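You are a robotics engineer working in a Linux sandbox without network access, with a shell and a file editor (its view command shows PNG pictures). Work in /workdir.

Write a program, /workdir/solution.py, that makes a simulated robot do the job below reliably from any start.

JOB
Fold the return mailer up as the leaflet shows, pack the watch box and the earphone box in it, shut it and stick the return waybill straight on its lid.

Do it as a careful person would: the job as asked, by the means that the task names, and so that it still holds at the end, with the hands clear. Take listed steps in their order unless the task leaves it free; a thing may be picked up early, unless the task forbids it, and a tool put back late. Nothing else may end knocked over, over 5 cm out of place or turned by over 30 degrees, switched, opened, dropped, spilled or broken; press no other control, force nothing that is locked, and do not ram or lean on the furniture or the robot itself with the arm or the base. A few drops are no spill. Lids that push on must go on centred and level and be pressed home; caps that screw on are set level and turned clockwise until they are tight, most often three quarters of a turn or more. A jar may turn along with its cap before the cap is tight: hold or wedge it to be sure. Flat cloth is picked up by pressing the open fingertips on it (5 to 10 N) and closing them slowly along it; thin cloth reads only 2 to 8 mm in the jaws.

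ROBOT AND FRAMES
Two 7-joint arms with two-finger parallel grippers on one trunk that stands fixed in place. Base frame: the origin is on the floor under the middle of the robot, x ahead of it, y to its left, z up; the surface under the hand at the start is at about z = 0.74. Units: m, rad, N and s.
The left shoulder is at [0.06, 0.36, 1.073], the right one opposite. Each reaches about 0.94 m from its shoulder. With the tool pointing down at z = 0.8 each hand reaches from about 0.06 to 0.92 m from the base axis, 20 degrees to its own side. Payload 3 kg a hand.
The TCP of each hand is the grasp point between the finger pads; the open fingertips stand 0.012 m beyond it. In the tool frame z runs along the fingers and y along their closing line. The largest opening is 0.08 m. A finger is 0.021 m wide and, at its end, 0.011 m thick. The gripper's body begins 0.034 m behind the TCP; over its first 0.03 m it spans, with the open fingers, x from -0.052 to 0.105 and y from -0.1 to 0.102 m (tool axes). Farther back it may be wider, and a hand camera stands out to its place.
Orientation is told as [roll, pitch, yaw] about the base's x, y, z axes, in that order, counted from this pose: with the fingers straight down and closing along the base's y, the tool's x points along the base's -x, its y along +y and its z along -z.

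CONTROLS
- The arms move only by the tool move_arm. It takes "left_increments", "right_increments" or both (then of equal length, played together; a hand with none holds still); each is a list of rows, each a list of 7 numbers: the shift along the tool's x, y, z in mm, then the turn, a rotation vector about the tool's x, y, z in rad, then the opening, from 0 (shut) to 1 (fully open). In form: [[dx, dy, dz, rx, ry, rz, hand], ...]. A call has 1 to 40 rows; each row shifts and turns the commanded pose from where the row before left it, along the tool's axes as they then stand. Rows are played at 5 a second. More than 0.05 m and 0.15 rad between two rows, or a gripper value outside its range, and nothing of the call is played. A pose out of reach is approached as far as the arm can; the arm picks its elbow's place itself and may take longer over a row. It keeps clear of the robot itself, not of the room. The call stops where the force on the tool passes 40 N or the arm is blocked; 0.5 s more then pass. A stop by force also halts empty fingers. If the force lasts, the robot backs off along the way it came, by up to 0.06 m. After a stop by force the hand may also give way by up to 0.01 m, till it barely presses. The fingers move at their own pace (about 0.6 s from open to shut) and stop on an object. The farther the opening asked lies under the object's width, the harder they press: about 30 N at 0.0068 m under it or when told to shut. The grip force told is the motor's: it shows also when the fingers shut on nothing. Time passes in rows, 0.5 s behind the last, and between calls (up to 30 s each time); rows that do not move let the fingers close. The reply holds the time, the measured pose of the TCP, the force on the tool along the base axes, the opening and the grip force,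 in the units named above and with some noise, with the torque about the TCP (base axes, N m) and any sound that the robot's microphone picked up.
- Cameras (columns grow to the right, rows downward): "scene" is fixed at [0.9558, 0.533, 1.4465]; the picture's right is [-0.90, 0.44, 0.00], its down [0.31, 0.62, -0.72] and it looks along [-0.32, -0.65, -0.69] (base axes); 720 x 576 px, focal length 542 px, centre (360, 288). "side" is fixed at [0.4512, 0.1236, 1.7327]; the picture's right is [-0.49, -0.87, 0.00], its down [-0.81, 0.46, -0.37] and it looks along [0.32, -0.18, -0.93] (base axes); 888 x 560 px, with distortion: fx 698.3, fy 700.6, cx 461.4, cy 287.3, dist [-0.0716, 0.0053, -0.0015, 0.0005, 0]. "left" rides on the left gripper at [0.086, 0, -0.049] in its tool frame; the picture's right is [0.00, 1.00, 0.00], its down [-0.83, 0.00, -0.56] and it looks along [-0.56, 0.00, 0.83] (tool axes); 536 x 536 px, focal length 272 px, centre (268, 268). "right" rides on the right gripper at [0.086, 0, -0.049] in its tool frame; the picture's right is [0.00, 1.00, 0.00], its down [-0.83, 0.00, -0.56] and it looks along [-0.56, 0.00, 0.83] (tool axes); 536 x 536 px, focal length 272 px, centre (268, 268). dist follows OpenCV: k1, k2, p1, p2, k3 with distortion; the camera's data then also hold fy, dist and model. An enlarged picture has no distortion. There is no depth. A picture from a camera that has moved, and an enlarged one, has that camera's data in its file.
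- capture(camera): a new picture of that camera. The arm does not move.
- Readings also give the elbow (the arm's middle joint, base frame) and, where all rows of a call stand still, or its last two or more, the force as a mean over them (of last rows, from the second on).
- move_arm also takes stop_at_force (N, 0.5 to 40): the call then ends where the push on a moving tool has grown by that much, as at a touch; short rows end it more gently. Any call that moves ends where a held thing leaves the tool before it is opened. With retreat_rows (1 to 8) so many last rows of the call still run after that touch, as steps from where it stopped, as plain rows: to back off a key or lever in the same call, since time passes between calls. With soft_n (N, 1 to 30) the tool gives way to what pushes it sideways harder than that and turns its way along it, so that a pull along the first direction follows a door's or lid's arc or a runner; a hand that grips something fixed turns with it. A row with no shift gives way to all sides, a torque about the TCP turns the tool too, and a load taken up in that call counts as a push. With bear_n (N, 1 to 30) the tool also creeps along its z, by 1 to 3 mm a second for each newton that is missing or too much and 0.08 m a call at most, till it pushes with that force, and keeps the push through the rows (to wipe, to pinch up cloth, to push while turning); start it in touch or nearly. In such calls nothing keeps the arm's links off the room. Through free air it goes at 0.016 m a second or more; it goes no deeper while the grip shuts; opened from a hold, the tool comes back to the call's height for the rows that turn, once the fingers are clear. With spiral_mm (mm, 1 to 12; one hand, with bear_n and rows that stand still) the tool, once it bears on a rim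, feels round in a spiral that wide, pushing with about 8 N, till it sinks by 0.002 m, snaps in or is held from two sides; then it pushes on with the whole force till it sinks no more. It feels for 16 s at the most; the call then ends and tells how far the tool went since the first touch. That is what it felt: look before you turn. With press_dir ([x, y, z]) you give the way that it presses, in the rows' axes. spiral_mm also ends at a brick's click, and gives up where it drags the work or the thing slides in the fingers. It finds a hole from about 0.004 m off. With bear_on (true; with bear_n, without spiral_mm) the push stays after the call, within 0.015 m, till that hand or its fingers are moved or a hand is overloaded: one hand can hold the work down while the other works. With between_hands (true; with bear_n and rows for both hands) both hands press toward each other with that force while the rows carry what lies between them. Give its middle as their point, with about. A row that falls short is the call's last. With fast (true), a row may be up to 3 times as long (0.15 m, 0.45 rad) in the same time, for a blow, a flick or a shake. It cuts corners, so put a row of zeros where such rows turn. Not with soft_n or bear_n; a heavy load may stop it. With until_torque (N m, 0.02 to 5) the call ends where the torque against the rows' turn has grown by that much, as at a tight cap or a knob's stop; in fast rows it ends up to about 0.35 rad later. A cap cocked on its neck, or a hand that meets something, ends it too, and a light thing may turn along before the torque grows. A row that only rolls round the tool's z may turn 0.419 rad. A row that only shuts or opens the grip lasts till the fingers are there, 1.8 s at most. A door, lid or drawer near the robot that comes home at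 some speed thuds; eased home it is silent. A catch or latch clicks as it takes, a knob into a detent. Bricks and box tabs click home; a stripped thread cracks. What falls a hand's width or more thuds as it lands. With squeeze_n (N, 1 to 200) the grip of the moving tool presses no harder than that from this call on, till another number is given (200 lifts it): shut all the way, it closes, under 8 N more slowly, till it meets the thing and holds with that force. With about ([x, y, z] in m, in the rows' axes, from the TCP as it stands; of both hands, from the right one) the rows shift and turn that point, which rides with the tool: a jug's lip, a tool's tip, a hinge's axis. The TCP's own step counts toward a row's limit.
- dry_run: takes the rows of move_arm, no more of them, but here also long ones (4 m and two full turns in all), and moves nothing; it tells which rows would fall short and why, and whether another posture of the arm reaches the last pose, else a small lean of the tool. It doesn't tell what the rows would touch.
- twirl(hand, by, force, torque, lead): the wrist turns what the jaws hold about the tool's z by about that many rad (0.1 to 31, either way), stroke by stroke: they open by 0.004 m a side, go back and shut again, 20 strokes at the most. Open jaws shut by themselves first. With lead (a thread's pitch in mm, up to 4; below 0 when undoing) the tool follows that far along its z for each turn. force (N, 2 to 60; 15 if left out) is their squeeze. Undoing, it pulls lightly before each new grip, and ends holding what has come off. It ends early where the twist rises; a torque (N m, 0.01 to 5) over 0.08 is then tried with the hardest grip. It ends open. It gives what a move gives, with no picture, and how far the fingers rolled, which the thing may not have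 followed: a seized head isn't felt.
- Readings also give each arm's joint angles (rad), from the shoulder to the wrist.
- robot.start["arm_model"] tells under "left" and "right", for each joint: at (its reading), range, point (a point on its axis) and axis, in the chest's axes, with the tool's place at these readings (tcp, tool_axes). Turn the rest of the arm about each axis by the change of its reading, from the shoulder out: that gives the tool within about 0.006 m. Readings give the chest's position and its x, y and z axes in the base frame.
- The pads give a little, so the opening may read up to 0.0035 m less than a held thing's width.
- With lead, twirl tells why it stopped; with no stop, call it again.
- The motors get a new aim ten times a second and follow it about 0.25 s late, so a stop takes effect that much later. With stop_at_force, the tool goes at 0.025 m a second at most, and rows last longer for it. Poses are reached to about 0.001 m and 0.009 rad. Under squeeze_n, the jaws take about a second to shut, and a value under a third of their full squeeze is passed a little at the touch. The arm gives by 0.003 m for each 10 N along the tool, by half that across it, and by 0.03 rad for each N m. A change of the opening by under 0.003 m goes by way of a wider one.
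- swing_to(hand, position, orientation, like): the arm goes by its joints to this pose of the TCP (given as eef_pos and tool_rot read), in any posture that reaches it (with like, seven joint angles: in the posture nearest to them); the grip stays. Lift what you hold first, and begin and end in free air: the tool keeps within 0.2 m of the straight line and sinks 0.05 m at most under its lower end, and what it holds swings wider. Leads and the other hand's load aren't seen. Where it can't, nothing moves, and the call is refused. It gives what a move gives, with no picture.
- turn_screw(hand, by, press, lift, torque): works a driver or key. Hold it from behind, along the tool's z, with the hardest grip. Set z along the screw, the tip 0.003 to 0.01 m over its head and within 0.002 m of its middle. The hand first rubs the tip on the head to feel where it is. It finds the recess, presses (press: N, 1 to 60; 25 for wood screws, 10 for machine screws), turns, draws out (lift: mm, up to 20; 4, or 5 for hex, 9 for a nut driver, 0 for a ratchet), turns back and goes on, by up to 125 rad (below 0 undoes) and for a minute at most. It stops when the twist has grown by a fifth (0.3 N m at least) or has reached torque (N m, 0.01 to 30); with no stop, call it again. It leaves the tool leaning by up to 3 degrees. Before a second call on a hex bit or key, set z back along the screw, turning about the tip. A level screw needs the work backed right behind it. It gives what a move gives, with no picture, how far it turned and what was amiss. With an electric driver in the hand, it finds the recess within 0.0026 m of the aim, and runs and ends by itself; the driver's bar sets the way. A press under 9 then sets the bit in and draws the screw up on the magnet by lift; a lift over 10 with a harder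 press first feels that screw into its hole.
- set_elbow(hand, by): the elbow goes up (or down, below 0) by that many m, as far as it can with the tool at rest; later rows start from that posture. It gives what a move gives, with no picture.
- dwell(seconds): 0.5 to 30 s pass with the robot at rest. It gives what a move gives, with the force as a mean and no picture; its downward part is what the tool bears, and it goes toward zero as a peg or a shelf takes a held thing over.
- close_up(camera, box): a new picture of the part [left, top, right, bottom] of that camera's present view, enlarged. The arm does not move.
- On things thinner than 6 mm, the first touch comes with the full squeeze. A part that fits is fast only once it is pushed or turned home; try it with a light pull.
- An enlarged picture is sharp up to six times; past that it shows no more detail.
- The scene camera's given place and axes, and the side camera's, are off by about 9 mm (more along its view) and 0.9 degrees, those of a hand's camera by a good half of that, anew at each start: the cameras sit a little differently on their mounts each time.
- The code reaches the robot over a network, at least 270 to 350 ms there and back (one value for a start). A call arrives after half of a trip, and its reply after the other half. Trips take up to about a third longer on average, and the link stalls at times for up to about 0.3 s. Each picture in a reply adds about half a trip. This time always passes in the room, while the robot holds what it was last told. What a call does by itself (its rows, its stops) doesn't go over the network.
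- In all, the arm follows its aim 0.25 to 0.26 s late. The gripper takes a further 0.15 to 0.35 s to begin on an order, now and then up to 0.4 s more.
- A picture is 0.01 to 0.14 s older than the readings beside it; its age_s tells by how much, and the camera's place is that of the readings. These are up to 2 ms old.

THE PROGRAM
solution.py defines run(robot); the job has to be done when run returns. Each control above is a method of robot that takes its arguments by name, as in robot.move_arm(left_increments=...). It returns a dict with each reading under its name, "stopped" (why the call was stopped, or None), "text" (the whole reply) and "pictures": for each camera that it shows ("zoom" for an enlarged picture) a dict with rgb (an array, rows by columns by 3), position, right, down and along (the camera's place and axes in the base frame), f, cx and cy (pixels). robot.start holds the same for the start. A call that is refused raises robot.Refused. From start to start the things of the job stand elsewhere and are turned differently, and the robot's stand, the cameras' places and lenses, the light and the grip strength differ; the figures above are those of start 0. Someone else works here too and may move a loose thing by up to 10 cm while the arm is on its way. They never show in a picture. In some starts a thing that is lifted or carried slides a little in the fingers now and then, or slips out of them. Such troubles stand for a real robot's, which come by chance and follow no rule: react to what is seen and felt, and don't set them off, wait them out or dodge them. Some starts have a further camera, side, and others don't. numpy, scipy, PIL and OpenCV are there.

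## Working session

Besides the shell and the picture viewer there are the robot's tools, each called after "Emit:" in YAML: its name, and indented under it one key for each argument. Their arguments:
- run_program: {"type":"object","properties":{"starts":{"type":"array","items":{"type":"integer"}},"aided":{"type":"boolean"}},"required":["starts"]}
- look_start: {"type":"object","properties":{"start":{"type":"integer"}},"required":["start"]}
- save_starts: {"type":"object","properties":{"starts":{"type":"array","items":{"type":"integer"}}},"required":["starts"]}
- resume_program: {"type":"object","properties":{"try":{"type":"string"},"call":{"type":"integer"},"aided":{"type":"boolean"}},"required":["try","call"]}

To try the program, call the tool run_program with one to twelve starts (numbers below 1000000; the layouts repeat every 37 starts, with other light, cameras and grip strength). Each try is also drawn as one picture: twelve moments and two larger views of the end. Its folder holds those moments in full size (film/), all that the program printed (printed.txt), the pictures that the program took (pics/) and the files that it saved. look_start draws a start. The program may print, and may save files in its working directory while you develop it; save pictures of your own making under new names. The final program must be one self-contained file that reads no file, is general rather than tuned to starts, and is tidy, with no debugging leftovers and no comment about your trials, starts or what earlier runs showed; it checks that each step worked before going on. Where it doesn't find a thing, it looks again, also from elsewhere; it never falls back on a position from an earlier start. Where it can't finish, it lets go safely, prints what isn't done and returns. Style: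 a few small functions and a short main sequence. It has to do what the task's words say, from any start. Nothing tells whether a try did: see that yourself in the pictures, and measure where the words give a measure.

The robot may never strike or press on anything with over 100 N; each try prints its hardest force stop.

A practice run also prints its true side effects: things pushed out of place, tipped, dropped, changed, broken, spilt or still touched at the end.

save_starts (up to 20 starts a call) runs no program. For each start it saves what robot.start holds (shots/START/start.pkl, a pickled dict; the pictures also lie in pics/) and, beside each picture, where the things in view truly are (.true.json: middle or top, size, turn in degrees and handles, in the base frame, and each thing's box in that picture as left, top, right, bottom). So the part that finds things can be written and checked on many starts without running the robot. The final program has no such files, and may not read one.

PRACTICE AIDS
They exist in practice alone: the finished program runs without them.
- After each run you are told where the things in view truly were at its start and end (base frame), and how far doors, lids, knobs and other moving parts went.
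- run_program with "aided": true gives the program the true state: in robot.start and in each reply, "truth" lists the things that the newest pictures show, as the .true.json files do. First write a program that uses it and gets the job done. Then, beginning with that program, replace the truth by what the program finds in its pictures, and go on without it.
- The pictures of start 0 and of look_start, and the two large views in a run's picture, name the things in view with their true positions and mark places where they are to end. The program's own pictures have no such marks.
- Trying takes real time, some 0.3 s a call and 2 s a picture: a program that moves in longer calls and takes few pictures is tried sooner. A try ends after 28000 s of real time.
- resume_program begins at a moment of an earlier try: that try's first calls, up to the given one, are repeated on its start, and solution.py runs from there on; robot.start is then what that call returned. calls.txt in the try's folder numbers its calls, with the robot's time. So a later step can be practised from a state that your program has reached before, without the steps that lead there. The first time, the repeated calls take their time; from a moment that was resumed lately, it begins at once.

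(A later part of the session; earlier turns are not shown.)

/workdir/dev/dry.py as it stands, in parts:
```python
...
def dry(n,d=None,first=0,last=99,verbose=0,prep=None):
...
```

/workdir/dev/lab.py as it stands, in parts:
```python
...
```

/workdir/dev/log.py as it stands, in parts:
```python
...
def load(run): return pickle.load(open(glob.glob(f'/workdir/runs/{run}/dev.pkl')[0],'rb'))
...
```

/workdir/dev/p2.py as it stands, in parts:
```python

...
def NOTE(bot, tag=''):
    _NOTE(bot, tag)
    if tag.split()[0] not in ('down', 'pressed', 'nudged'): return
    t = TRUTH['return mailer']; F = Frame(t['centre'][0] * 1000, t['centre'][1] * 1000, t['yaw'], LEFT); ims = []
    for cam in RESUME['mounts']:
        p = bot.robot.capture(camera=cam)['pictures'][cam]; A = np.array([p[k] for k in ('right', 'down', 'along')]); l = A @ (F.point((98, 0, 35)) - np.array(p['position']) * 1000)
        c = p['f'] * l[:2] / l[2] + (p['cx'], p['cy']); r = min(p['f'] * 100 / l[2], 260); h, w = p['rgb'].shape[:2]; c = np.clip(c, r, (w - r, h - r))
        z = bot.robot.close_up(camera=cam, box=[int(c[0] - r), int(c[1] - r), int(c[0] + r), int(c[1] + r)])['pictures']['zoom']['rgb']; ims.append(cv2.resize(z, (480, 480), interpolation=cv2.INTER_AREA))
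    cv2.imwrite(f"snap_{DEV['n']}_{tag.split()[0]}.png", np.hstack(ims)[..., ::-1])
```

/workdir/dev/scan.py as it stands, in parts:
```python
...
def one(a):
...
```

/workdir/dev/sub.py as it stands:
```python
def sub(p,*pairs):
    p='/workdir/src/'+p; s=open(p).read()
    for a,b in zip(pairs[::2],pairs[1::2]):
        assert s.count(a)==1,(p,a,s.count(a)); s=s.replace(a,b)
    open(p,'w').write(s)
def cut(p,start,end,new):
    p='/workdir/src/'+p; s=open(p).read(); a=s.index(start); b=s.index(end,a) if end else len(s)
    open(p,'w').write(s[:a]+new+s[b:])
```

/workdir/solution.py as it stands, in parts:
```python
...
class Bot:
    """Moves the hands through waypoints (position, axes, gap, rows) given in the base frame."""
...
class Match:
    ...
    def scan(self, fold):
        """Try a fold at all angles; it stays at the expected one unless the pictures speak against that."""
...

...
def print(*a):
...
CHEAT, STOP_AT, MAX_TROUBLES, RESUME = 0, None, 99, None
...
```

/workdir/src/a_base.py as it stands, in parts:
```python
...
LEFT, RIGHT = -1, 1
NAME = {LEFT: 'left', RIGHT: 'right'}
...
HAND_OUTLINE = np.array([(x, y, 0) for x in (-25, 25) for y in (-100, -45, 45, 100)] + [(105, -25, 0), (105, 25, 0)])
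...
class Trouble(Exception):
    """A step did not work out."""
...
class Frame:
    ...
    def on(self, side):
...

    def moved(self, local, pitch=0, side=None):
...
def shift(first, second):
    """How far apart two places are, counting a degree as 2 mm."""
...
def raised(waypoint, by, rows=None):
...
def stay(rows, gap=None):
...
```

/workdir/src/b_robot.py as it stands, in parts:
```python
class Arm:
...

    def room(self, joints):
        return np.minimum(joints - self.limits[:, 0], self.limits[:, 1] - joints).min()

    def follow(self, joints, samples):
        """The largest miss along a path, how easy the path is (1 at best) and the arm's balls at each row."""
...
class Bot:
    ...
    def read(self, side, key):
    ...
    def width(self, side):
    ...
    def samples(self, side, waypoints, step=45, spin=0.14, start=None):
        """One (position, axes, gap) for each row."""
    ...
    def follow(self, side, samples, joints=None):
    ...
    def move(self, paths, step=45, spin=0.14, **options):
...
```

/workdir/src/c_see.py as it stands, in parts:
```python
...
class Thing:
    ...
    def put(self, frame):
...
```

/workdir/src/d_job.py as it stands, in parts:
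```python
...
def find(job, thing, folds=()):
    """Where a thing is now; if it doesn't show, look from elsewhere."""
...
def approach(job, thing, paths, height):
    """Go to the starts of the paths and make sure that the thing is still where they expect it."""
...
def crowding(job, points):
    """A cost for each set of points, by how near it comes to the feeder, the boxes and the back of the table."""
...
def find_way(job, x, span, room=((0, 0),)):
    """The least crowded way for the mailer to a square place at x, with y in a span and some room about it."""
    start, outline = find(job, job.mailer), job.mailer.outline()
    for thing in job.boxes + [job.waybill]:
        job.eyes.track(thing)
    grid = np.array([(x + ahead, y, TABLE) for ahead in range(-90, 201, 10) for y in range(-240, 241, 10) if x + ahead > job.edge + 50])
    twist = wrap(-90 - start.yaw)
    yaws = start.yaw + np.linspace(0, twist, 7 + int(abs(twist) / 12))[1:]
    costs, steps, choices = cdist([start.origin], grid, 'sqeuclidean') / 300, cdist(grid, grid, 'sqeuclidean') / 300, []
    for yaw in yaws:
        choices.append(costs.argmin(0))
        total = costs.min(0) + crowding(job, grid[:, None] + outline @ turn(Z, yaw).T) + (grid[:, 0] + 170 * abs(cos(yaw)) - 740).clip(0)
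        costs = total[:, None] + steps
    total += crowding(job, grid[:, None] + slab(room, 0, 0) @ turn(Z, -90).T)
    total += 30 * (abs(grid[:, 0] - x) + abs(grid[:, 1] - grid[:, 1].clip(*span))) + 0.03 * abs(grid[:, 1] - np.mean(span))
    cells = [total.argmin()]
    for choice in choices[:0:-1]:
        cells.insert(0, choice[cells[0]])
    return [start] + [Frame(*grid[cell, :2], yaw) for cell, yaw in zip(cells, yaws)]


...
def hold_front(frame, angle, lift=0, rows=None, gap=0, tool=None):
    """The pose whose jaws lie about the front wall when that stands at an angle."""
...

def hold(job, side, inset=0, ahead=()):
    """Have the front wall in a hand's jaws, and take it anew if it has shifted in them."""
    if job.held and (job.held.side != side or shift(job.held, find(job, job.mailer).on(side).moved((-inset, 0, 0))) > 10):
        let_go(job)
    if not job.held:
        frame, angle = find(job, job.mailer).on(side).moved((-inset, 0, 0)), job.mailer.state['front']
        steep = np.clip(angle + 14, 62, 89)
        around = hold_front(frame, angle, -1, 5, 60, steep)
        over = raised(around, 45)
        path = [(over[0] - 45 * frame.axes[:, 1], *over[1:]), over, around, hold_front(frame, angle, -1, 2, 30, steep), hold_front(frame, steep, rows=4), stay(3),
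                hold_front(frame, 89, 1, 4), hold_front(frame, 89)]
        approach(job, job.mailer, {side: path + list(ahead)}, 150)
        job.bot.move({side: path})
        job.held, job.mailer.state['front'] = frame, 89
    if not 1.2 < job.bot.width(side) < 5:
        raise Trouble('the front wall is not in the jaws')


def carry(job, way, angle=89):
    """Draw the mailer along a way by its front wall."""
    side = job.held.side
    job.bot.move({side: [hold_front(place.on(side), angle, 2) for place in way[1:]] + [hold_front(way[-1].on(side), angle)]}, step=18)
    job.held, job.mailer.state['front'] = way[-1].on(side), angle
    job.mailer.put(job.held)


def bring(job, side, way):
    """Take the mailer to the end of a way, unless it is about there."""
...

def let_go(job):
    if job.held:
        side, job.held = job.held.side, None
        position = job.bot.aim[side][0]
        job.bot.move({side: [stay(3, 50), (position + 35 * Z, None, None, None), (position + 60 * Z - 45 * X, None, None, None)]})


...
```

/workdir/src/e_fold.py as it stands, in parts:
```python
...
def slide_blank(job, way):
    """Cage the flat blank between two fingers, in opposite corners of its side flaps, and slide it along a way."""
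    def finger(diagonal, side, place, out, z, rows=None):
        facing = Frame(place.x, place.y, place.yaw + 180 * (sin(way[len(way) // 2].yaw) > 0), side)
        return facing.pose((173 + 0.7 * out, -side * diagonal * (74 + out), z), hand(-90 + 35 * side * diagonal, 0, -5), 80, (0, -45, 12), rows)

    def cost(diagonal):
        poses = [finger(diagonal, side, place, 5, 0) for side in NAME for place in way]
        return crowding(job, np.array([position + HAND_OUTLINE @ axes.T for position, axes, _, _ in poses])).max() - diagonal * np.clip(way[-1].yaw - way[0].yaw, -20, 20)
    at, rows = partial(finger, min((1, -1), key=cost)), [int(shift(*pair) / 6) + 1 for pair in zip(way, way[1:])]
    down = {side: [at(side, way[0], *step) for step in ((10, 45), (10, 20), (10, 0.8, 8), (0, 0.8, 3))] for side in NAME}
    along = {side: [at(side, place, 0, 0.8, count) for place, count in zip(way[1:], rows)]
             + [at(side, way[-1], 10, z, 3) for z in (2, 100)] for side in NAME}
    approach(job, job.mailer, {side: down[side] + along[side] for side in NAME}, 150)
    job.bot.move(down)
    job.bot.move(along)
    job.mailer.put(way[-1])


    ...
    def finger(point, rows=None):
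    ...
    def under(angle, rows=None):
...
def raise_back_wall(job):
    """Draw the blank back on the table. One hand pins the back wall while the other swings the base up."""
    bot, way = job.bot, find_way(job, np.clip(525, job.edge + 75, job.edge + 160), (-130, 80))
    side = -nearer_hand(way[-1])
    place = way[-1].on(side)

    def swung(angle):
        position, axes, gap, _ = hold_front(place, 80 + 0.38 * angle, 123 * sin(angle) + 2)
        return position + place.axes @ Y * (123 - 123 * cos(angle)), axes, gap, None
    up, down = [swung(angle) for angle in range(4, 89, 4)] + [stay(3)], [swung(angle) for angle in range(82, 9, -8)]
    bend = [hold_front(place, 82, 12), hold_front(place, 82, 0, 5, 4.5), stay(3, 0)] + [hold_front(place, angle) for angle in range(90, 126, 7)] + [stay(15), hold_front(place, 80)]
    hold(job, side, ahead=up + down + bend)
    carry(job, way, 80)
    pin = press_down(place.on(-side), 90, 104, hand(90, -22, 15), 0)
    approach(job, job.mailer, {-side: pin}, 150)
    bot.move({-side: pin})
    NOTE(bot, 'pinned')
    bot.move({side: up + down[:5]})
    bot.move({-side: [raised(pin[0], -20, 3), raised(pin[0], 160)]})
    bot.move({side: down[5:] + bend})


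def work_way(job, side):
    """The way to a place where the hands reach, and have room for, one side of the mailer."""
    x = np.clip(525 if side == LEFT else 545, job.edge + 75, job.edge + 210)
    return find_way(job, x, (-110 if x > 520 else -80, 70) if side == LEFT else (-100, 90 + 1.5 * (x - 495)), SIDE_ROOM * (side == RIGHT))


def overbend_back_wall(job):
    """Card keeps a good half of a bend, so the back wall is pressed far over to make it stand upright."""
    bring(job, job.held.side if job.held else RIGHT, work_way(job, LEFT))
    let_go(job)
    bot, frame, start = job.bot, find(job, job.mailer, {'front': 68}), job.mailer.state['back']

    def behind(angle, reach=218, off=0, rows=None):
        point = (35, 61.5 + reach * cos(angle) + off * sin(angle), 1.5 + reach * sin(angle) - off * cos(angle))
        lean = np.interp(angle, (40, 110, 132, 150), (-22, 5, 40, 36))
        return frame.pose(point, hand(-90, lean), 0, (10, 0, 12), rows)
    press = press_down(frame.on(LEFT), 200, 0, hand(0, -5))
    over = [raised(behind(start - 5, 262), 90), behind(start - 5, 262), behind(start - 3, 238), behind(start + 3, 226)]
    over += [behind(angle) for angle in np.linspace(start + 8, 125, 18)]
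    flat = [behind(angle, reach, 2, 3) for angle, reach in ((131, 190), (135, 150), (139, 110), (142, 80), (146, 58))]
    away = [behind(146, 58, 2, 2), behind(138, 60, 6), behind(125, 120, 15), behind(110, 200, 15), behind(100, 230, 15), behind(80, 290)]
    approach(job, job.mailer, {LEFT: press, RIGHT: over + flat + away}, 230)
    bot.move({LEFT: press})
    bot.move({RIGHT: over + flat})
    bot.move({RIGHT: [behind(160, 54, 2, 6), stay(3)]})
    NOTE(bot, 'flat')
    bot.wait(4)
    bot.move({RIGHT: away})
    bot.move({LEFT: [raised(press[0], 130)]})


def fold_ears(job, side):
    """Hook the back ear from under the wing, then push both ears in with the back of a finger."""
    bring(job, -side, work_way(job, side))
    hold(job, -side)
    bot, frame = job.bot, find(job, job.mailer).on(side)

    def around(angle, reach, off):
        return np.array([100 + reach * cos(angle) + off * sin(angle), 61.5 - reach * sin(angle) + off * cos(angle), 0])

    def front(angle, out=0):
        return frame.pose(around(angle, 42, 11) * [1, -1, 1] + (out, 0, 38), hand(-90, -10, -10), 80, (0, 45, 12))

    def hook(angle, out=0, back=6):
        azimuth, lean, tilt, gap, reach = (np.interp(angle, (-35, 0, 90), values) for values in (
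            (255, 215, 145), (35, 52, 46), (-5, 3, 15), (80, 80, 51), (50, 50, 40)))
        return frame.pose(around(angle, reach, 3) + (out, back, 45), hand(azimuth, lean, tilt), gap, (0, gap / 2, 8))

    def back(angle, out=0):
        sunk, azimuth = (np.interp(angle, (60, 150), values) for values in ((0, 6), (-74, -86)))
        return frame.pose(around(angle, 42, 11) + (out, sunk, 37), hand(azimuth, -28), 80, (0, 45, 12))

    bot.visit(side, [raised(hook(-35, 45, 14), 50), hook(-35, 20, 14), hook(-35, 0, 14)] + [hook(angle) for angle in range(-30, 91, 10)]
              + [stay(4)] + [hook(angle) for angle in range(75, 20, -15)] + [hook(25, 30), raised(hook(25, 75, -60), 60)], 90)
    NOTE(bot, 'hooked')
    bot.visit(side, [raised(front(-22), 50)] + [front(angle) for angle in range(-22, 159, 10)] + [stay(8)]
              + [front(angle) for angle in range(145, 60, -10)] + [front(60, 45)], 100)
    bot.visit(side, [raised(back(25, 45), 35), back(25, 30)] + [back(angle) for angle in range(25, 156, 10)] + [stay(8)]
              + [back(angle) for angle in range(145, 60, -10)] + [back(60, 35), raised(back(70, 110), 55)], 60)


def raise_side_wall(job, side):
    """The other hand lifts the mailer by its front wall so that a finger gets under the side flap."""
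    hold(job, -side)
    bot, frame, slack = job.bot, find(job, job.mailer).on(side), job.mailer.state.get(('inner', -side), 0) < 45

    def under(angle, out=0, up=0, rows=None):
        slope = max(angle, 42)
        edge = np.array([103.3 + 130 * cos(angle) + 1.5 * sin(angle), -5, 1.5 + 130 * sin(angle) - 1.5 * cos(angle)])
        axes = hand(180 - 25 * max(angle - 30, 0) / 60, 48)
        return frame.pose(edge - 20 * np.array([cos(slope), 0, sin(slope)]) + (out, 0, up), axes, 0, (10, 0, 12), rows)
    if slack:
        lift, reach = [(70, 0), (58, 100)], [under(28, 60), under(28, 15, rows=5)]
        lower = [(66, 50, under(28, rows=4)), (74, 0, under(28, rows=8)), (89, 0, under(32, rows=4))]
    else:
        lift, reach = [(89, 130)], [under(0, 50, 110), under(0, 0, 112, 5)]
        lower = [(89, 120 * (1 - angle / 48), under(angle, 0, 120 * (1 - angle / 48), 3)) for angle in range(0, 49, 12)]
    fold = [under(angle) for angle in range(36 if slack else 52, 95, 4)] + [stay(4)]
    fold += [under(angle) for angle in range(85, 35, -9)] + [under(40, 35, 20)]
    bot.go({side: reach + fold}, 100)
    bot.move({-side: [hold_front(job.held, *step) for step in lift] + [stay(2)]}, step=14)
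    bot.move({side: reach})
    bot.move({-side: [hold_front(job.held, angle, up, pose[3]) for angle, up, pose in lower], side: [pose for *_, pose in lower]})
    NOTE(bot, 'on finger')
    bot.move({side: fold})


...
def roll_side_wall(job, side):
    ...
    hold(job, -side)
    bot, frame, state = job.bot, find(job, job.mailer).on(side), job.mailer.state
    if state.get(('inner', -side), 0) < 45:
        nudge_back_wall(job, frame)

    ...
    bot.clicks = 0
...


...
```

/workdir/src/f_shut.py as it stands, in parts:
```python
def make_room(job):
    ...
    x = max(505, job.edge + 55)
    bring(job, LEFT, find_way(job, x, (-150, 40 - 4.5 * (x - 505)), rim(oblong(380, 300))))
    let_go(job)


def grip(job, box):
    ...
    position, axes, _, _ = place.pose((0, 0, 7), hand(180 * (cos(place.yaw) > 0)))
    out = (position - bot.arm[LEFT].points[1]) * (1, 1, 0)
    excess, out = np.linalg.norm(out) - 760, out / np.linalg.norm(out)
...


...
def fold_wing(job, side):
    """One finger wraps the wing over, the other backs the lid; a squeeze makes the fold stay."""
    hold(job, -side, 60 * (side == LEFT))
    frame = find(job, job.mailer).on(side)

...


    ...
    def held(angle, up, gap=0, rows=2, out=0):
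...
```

```bash
cd /workdir; sed -n 961,966p solution.py | cut -c1-120; cat > /tmp/c.py <<'E'
import sys; sys.path.insert(0,'/workdir/dev')
import scan; from scan import *
F0=scan.Fake; scan.Fake=lambda n,v:F0(n,2)
_a=S.Bot.arrange
def arr(s,paths,enough=.9):
    r=_a(s,paths,enough); print('   arrange',enough,round(r,2),LASTR[0]); return r
S.Bot.arrange=arr
print(one((sys.argv[1],int(sys.argv[2]),int(sys.argv[3]))),LASTR[0])
E
python3 /tmp/c.py sdL 555 0 | tail -16 | cut -c1-200; python3 /tmp/c.py sdL 525 -120 | tail -16 | cut -c1-200
```

```text
    fold += [under(angle) for angle in range(85, 35, -9)] + [under(40, 35, 20)]
    bot.go({side: reach + fold}, 100)
    bot.move({-side: [hold_front(job.held, *step) for step in lift] + [stay(2)]}, step=14)
    bot.move({side: reach})
    bot.move({-side: [hold_front(job.held, angle, up, pose[3]) for angle, up, pose in lower], side: [pose for *_, pose i
    NOTE(bot, 'on finger')
62s fold_ears:938 room (0.51, 'l4') clear 59 ['body', 'block'] fast 0.1 [-1.0, 0.9, 1.0, 2.4, -1.5, 0.5, 1.2] [0.9, 0.5, -0.3, 2.3, 0.9, 0.4, -1.8]
   arrange 0.4 0.4 [0.01, 1.0, 165.71]
64s fold_ears:940 room (0.63, 'l4') clear 166 ['plug', 'linkA'] fast 0.11 [-0.9, 0.9, 1.0, 2.2, -1.8, 0.5, 1.2] [0.9, 0.5, -0.3, 2.3, 0.9, 0.4, -1.8]
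   arrange 0.9 0.9 [0.2, 1.0, 55.96]
72s fold_ears:940 room (0.42, 'l7') clear 56 ['neck', 'linkA'] fast 0.11 [-1.1, 0.7, 1.0, 2.3, -1.8, 0.4, 1.2] [0.9, 0.5, -0.3, 2.3, 0.9, 0.4, -1.8]
   arrange 0.4 0.4 [0.22, 0.78, 195.33]
76s raise_side_wall:946>hold:753>find:683>park:673 room (0.57, 'l4') clear 195 ['body', 'linkA'] fast 0.25 [-1.4, 1.0, 1.7, 2.1, -0.9, 1.2, -0.9] [0.9, 0.5, -0.3, 2.3, 0.9, 0.4, -1.8]
  swing left raise_side_wall:946>hold:753>find:683>park:673><genexpr>:300 [-1.4, 0.7, 1.6, 2.2, -0.6, 1.0, -1.1]
   arrange 0.9 1 [0.01, 1.0, 296.29]
  swing left raise_side_wall:946>hold:753>find:683>park:677 [0.2, 0.0, -0.2, 2.2, 0.3, 0.9, -1.7]
   arrange 0.4 0.4 [0.21, 1.0, 179.45]
88s raise_side_wall:962 room (0.75, 'l4') clear 179 ['linkB', 'linkC'] fast 0.16 [0.1, 0.5, -0.1, 2.2, 1.3, 1.0, 0.5] [0.9, 0.5, -0.3, 2.3, 0.9, 0.4, -1.8]
   arrange 0.9 0.9 [0.3, 1.0, 105.6]
91s raise_side_wall:963 room (0.35, 'r5') clear 246 ['cam', 'wristB'] fast 0.76 [0.1, 0.5, -0.1, 2.2, 1.3, 1.0, 0.5] [1.5, 0.4, -0.8, 2.3, 2.5, -0.0, -3.3]
93s raise_side_wall:964 room (0.79, 'l4') clear 252 ['fore', 'wristB'] fast 0.01 [0.1, 0.5, -0.1, 2.2, 1.3, 0.9, 0.5] [1.5, 0.4, -0.8, 2.3, 2.5, -0.0, -3.3]
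X 965/179 [46.91, -10.23, 178.91]
54s fold_ears:938 room (0.33, 'l7') clear 53 ['plug', 'wristB'] fast 0.13 [-0.4, 0.7, 0.7, 2.3, -1.4, 0.3, 1.5] [1.2, 0.4, -0.7, 2.5, 1.3, 0.5, -2.2]
   arrange 0.4 0.4 [0.01, 0.97, 134.73]
57s fold_ears:940 room (0.54, 'l7') clear 135 ['plug', 'linkA'] fast 0.14 [-0.3, 0.6, 0.6, 2.2, -1.7, 0.3, 1.5] [1.2, 0.4, -0.7, 2.5, 1.3, 0.5, -2.2]
  swing left fold_ears:940><genexpr>:300 [-0.6, 0.8, 0.9, 2.2, -1.8, 0.5, 1.5]
   arrange 0.9 0.2 [0.2, 1.0, 22.04]
67s fold_ears:940 room (0.29, 'l7') clear 22 ['neck', 'linkA'] fast 0.11 [-0.7, 0.6, 1.0, 2.3, -1.8, 0.4, 1.5] [1.2, 0.4, -0.7, 2.5, 1.3, 0.5, -2.2]
   arrange 0.4 0.4 [0.29, 0.61, 149.65]
71s raise_side_wall:946>hold:753>find:683>park:673 room (0.57, 'l4') clear 150 ['body', 'linkB'] fast 0.34 [-1.2, 0.9, 1.7, 2.2, -0.8, 1.1, -0.7] [1.2, 0.4, -0.7, 2.5, 1.3, 0.5, -2.2]
  swing left raise_side_wall:946>hold:753>find:683>park:673><genexpr>:300 [-1.3, 0.6, 1.6, 2.2, -0.5, 0.9, -0.9]
  swing left raise_side_wall:946>hold:753>find:683>park:673><genexpr>:300 [-1.3, 0.4, 1.6, 2.3, -0.2, 0.8, -1.1]
   arrange 0.9 1.0 [0.01, 1.0, 249.64]
  swing left raise_side_wall:946>hold:753>find:683>park:677 [0.3, -0.0, -0.0, 2.3, 0.3, 0.9, -1.5]
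   arrange 0.4 0.4 [0.01, 1.0, 155.51]
85s raise_side_wall:962 room (0.67, 'l4') clear 156 ['linkA', 'linkC'] fast 0.17 [0.2, 0.5, 0.0, 2.3, 1.5, 0.8, 0.5] [1.2, 0.4, -0.7, 2.5, 1.3, 0.5, -2.2]
   arrange 0.9 0.9 [0.28, 1.0, 71.96]
X 963/239 [10.81, -1.2, 238.79]
```

```bash
cd /workdir; python3 - <<'E'
import sys; sys.path.insert(0,'/workdir/dev')
from sub import *
cut('d_job.py','def hold(job','def carry','''def hold(job, side, ahead=(), inset=0):
    """Have the front wall in a hand's jaws. It is taken anew if it has shifted in them, or if the arm's posture doesn't suit the path ahead."""
    bot = job.bot
    if job.held and (job.held.side != side or bot.follow(side, bot.samples(side, ahead))[1] < 0.1
                     or shift(job.held, find(job, job.mailer).on(side).moved((-inset, 0, 0))) > 10):
        let_go(job)
    if not job.held:
        frame, angle = find(job, job.mailer).on(side).moved((-inset, 0, 0)), job.mailer.state['front']
        steep = np.clip(angle + 14, 62, 89)
        around = hold_front(frame, angle, -1, 5, 60, steep)
        over = raised(around, 45)
        path = [(over[0] - 45 * frame.axes[:, 1], *over[1:]), over, around, hold_front(frame, angle, -1, 2, 30, steep),
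                hold_front(frame, steep, rows=4), stay(3), hold_front(frame, 89, 1, 4), hold_front(frame, 89)]
        approach(job, job.mailer, {side: path + list(ahead)}, 150)
        bot.move({side: path})
        job.held, job.mailer.state['front'] = frame, 89
    if not 1.2 < bot.width(side) < 5:
        raise Trouble('the front wall is not in the jaws')


''')
cut('d_job.py','def carry','def let_go','''def carry(job, side, way, ahead=(), angle=89):
    """Draw the mailer by its front wall along a way, unless it is about at the way's end."""
    path = [hold_front(place.on(side), angle, 2) for place in way[1:]] + [hold_front(way[-1].on(side), angle)]
    if shift(way[0], way[-1]) > 16 or angle != 89:
        hold(job, side, path + list(ahead))
        job.bot.move({side: path}, step=18)
        job.held, job.mailer.state['front'] = way[-1].on(side), angle
        job.mailer.put(job.held)


''')
sub('e_fold.py',"""    hold(job, side, ahead=up + down + bend)
    carry(job, way, 80)
""","""    carry(job, side, way, up + down + bend, 80)
""","bring(job, job.held.side if job.held else RIGHT, work_way(job, LEFT))","carry(job, job.held.side if job.held else RIGHT, work_way(job, LEFT))",
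"""    bring(job, -side, work_way(job, side))
    hold(job, -side)
""","""    way = work_way(job, side)
    carry(job, -side, way, lifting(way[-1], side))
    hold(job, -side, lifting(job.mailer.frame, side))
""",
"""def fold_ears(""",'''def lifting(frame, side):
    """How the other hand lifts the mailer for work on one side. Till the first side is locked the base sags, so the hand leans back."""
    return [hold_front(frame.on(-side), *step) for step in (((70, 0), (58, 100)) if side == LEFT else ((89, 130),))]


def fold_ears(''',
"""    hold(job, -side)
    bot, frame, slack = job.bot, find(job, job.mailer).on(side), job.mailer.state.get(('inner', -side), 0) < 45
""","""    hold(job, -side, lifting(job.mailer.frame, side))
    bot, frame = job.bot, find(job, job.mailer).on(side)
""","""    if slack:
        lift, reach = [(70, 0), (58, 100)], [under(28, 60), under(28, 15, rows=5)]""","""    if side == LEFT:
        reach = [under(28, 60), under(28, 15, rows=5)]""","lift, reach = [(89, 130)], [under(0, 50, 110)","reach = [under(0, 50, 110)","range(36 if slack else 52","range(36 if side == LEFT else 52",
"[hold_front(job.held, *step) for step in lift] + [stay(2)]","lifting(job.held, side) + [stay(2)]","""    if state.get(('inner', -side), 0) < 45:""","""    if side == LEFT:""")
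sub('f_shut.py',"bring(job, LEFT, find_way","carry(job, LEFT, find_way","hold(job, -side, 60 * (side == LEFT))","hold(job, -side, inset=60 * (side == LEFT))")
E
./mk; export OMP_NUM_THREADS=1; time python3 dev/scan.py "[-120,-80,-40,0,40,80]" sdL:490,525,555 sdR:500,545
```

```text
                -120       -80       -40         0        40        80
sdL   490  0.13/ 52  0.00/ 21  0.21/ 26  0.20/ 41  0.25/ 32  0.22/ 34
sdL   525  0.10/ -4  0.16/ 24  0.22/ 32  0.29/ 52  0.35/ 45  0.32/ 34
sdL   555 X 987/120  0.25/ 26  0.31/ 34  0.39/ 45  0.40/ 45  0.31/ 52
sdR   500  0.16/ 33  0.25/ 35  0.28/ 33  0.22/ 31  0.15/ 38  0.21/ 20
sdR   545  0.29/ 33  0.30/ 23  0.40/ 52  0.35/ 52  0.27/ 37  0.22/ 28
real	1m43.523s
user	3m12.991s
sys	0m0.694s
```

```bash
cd /workdir; python3 - <<'E'
import sys; sys.path.insert(0,'/workdir/dev')
from sub import *
sub('d_job.py',"+ 0.03 * abs(grid[:, 1] - np.mean(span))","+ 40 * ((grid[:, 1] - np.mean(span)) / np.ptp(span)) ** 2")
sub('e_fold.py',"(-110 if x > 520 else -80, 70) if side == LEFT","(-80 if x > 520 else -50, 80) if side == LEFT")
s=open('/workdir/dev/p2.py').read().replace("RESUME['mounts']","bot.robot.start['pictures'] or RESUME['mounts']").replace("t['yaw'], LEFT)","t['yaw'], LEFT if bot.aim[LEFT][0][2] < bot.aim[RIGHT][0][2] else RIGHT)").replace("not in ('down', 'pressed', 'nudged')","not in ('pressed',) or bot.clicks >= 2")
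open('/workdir/dev/p2.py','w').write(s)
E
./mk; export OMP_NUM_THREADS=1; time python3 dev/dry.py 14 0; ./mk cheat=1 troubles=6 probe=dev/p2.py
```

```text
14 E335 866s [0.07, 27.84] ('raise_front_wall:839>bring_to_edge:833>slide_blank:822', (0.07, 'r4')) (425,-100) (495,-70)[50, 11, -18] (525,-70)[29, -3, -18] (525,-70)[29, 24, -18] (545,70)[38, -1, -25] (505,-40) (505,-50)
     folding the left ears: watch box 3 finger
0 E485 20s [0.65, 134.03]  (575,-130)
     raising the front wall: the arms cannot make this move raise_front_wall:839>bring_to_edge:833>slide_blank:820>approach:692>leap:331 [18.06, -3.02, 51.98]
real	0m56.330s
user	1m4.856s
sys	0m1.688s
```

```bash
cd /workdir; python3 - <<'E'
import pickle,numpy as np
D=pickle.load(open('dev/layouts.pkl','rb'))
for n in range(37):
    d=D[n]; print(n,round((d['es'][3]-35)/50)*50+35,*[np.round(d[k]).astype(int).tolist() for k in('mailer','label','ear','watch')])
E
cat > /tmp/c.py <<'E'
import sys; sys.path.insert(0,'/workdir/dev')
from dry import *
_s=S.slide_blank
def sl(job,way): print([(round(p.x),round(p.y),round(p.yaw)) for p in way]); _s(job,way)
S.slide_blank=sl
_a=S.Bot.arrange
def arr(s,paths,enough=.9):
    r=_a(s,paths,enough); print('   arrange',enough,round(r,2),LASTR[0]); return r
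S.Bot.arrange=arr
print(dry(int(sys.argv[1]),last=1,verbose=2))
E
./mk; python3 /tmp/c.py 0 | cut -c1-220 | tail -20
```

```text
0 485 [680, -90, 127] [744, -408, -79] [859, 243, -158] [600, 166, 156]
1 385 [477, 107, -94] [514, -309, -57] [801, 320, -166] [553, 363, 151]
2 285 [473, 23, -97] [398, -351, -68] [608, 309, -155] [385, 329, 9]
3 385 [565, 59, -114] [629, -260, -113] [752, 315, 99] [533, 363, 18]
4 385 [499, 21, -70] [476, -280, -89] [705, 338, 96] [459, 367, -58]
5 285 [462, -39, -56] [412, -412, -96] [608, 276, -66] [392, 245, 0]
6 385 [508, -125, -117] [509, -471, -108] [773, 1, 39] [621, 160, -16]
7 335 [508, -102, -126] [432, -480, -123] [737, 133, -135] [426, 156, -12]
8 385 [493, -69, -84] [499, -422, -123] [746, 151, -129] [542, 225, 176]
9 435 [570, -94, -114] [674, -464, -53] [805, 52, 159] [533, 163, 2]
10 385 [539, -48, -109] [458, -390, -70] [706, 189, -89] [529, 264, 16]
11 285 [449, -95, -87] [482, -415, -69] [679, 141, -178] [397, 199, -148]
12 335 [497, 3, -125] [504, -332, -82] [697, 276, 123] [404, 278, 76]
13 335 [466, -21, -108] [444, -402, -58] [708, 173, -6] [486, 256, -174]
14 335 [467, -160, -78] [600, -396, -108] [661, 112, -177] [510, 178, 9]
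15 335 [480, 16, -106] [607, -296, -107] [705, 181, 102] [405, 319, -52]
16 385 [551, -19, -69] [483, -330, -97] [663, 326, -19] [432, 280, -87]
17 335 [496, -49, -85] [515, -358, -88] [752, 164, -120] [570, 255, -16]
18 385 [496, -78, -78] [681, -351, -96] [766, 207, -161] [576, 244, -14]
19 435 [583, -59, -79] [627, -372, -126] [714, 194, 11] [546, 245, -171]
20 335 [484, 57, -98] [408, -291, -75] [648, 263, -157] [465, 345, 0]
21 435 [557, 44, -90] [709, -242, -80] [827, 243, -148] [499, 354, 91]
22 435 [570, 57, -88] [628, -320, -75] [729, 338, 105] [580, 360, -90]
23 335 [517, -110, -79] [644, -446, -69] [598, 172, 109] [453, 195, 3]
24 435 [577, 38, -70] [579, -307, -71] [733, 341, -106] [590, 356, 2]
25 335 [468, -38, -116] [624, -382, -80] [681, 139, -157] [502, 283, -7]
26 385 [500, -155, -108] [548, -521, -77] [466, 127, 113] [720, 77, 139]
27 335 [437, -61, -91] [441, -419, -56] [721, 178, -1] [523, 268, 73]
28 335 [474, 11, -96] [534, -350, -92] [764, 292, -32] [450, 300, 34]
29 435 [532, -60, -93] [644, -450, -70] [749, 187, 8] [548, 223, 19]
30 335 [452, -113, -69] [599, -420, -66] [669, 168, -124] [490, 206, 11]
31 385 [525, -177, -60] [539, -493, -99] [758, 137, 50] [497, 168, 172]
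32 285 [431, -61, -110] [502, -434, -74] [645, 223, 8] [681, 118, 169]
33 335 [506, 8, -109] [580, -299, -75] [684, 279, 142] [530, 298, -14]
34 285 [414, -26, -120] [403, -361, -100] [700, 208, -99] [412, 250, 174]
35 435 [608, -71, -123] [726, -466, -113] [750, 181, 14] [520, 157, 90]
36 335 [475, -79, -95] [485, -436, -104] [770, 131, -93] [448, 201, 17]
   arrange 0.4 0.4 [0.05, 1.0, 134.03]
2s park:673 room (0.65, 'l4') clear 134 ['body', 'body'] fast 0.23 [0.3, 0.4, 0.1, 1.5, 0.0, 1.4, 0.4] [0.1, 0.2, 0.1, 1.7, 0.0, 1.4, 0.2]
   arrange 0.9 0.9 [0.05, 1.0, 134.03]
   arrange 0.4 0.4 [0.05, 1.0, 134.03]
6s park:673 room (1.0, 'r4') clear 134 ['body', 'body'] fast 0.17 [-0.0, 0.2, 0.2, 2.0, 0.2, 0.9, -1.5] [-0.2, 0.2, 0.1, 2.0, 0.2, 1.0, -1.8]
   arrange 0.9 0.9 [0.01, 1.0, 432.83]
[(680, -90, 127), (615, -80, 135), (595, -70, 144), (585, -70, 152), (575, -70, 161), (565, -70, 169), (555, -70, 177)]
  swing right raise_front_wall:839>bring_to_edge:833>slide_blank:820>approach:692><genexpr>:300 [-0.5, 0.2, 0.4, 2.0, 0.2, 1.0, -1.8]
  swing right raise_front_wall:839>bring_to_edge:833>slide_blank:820>approach:692><genexpr>:300 [-0.9, 0.2, 0.8, 2.0, 0.0, 1.0, -1.7]
   arrange 0.4 -2.47 [15.87, -2.47, 58.37]
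12s raise_front_wall:839>bring_to_edge:833>slide_blank:820>approach:692>leap:328 room (1.03, 'l4') clear 449 ['linkB', 'linkB'] fast 0 [-0.0, 0.2, 0.2, 2.0, 0.2, 0.9, -1.5] [-0.9, 0.2, 0.8, 2.0, 0.0, 1.0, -1.7]
  swing left raise_front_wall:839>bring_to_edge:833>slide_blank:820>approach:692>leap:329 [0.1, 0.2, 0.6, 2.0, -0.1, 0.9, 0.8]
16s raise_front_wall:839>bring_to_edge:833>slide_blank:820>approach:692>leap:331 room (0.96, 'l4') clear 228 ['plug', 'linkA'] fast 0.09 [0.3, 0.6, 0.4, 2.1, -0.4, 0.5, 1.0] [-0.9, 0.2, 0.8, 2.0, 0.0, 1.0, -1.7]
18s raise_front_wall:839>bring_to_edge:833>slide_blank:820>approach:692>leap:328 room (1.03, 'r4') clear 287 ['neck', 'linkA'] fast 0 [0.3, 0.6, 0.4, 2.1, -0.4, 0.5, 1.0] [-0.9, 0.2, 0.8, 2.0, 0.0, 1.0, -1.7]
  swing right raise_front_wall:839>bring_to_edge:833>slide_blank:820>approach:692>leap:329 [0.2, 1.1, 0.1, 0.6, 0.0, 1.5, 0.2]
0 E485 20s [0.65, 134.03]  (575,-130)
     raising the front wall: the arms cannot make this move raise_front_wall:839>bring_to_edge:833>slide_blank:820>approach:692>leap:331 [18.06, -3.02, 51.98]
```

```bash
cd /workdir; python3 - <<'E'
import sys; sys.path.insert(0,'/workdir/dev')
from sub import *
cut('e_fold.py',"    def cost(diagonal):","    at, rows =","""    def cost(diagonal):
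        poses = [(side, *finger(diagonal, side, place, 5, 0)[:2]) for side in NAME for place in way]
        return max(crowding(job, position + HAND_OUTLINE @ axes.T) + 20 * max(np.linalg.norm(job.bot.arm[side].outward(position)) - 750, 0)
                   for side, position, axes in poses) - diagonal * np.clip(way[-1].yaw - way[0].yaw, -20, 20)
""")
sub('b_robot.py',"    def room(self, joints):","""    def outward(self, position):
        return (position - self.points[1]) * (1, 1, 0)

    def room(self, joints):""")
sub('f_shut.py',"out = (position - bot.arm[LEFT].points[1]) * (1, 1, 0)","out = bot.arm[LEFT].outward(position)")
E
./mk; python3 /tmp/c.py 0 | grep -v "swing\|arrange"| cut -c1-220 | tail -32 | grep "^\[\|^0\|^  "; ./mk cheat=1 troubles=6 probe=dev/p2.py
```

```text
[(680, -90, 127), (615, -80, 135), (595, -70, 144), (585, -70, 152), (575, -70, 161), (565, -70, 169), (555, -70, 177)]
0 E485 21s [0.49, 86.56]  (575,-130)
     raising the front wall: the arms cannot make this move raise_front_wall:843>bring_to_edge:837>slide_blank:826 [26.8, -5.2, 85.56]
```

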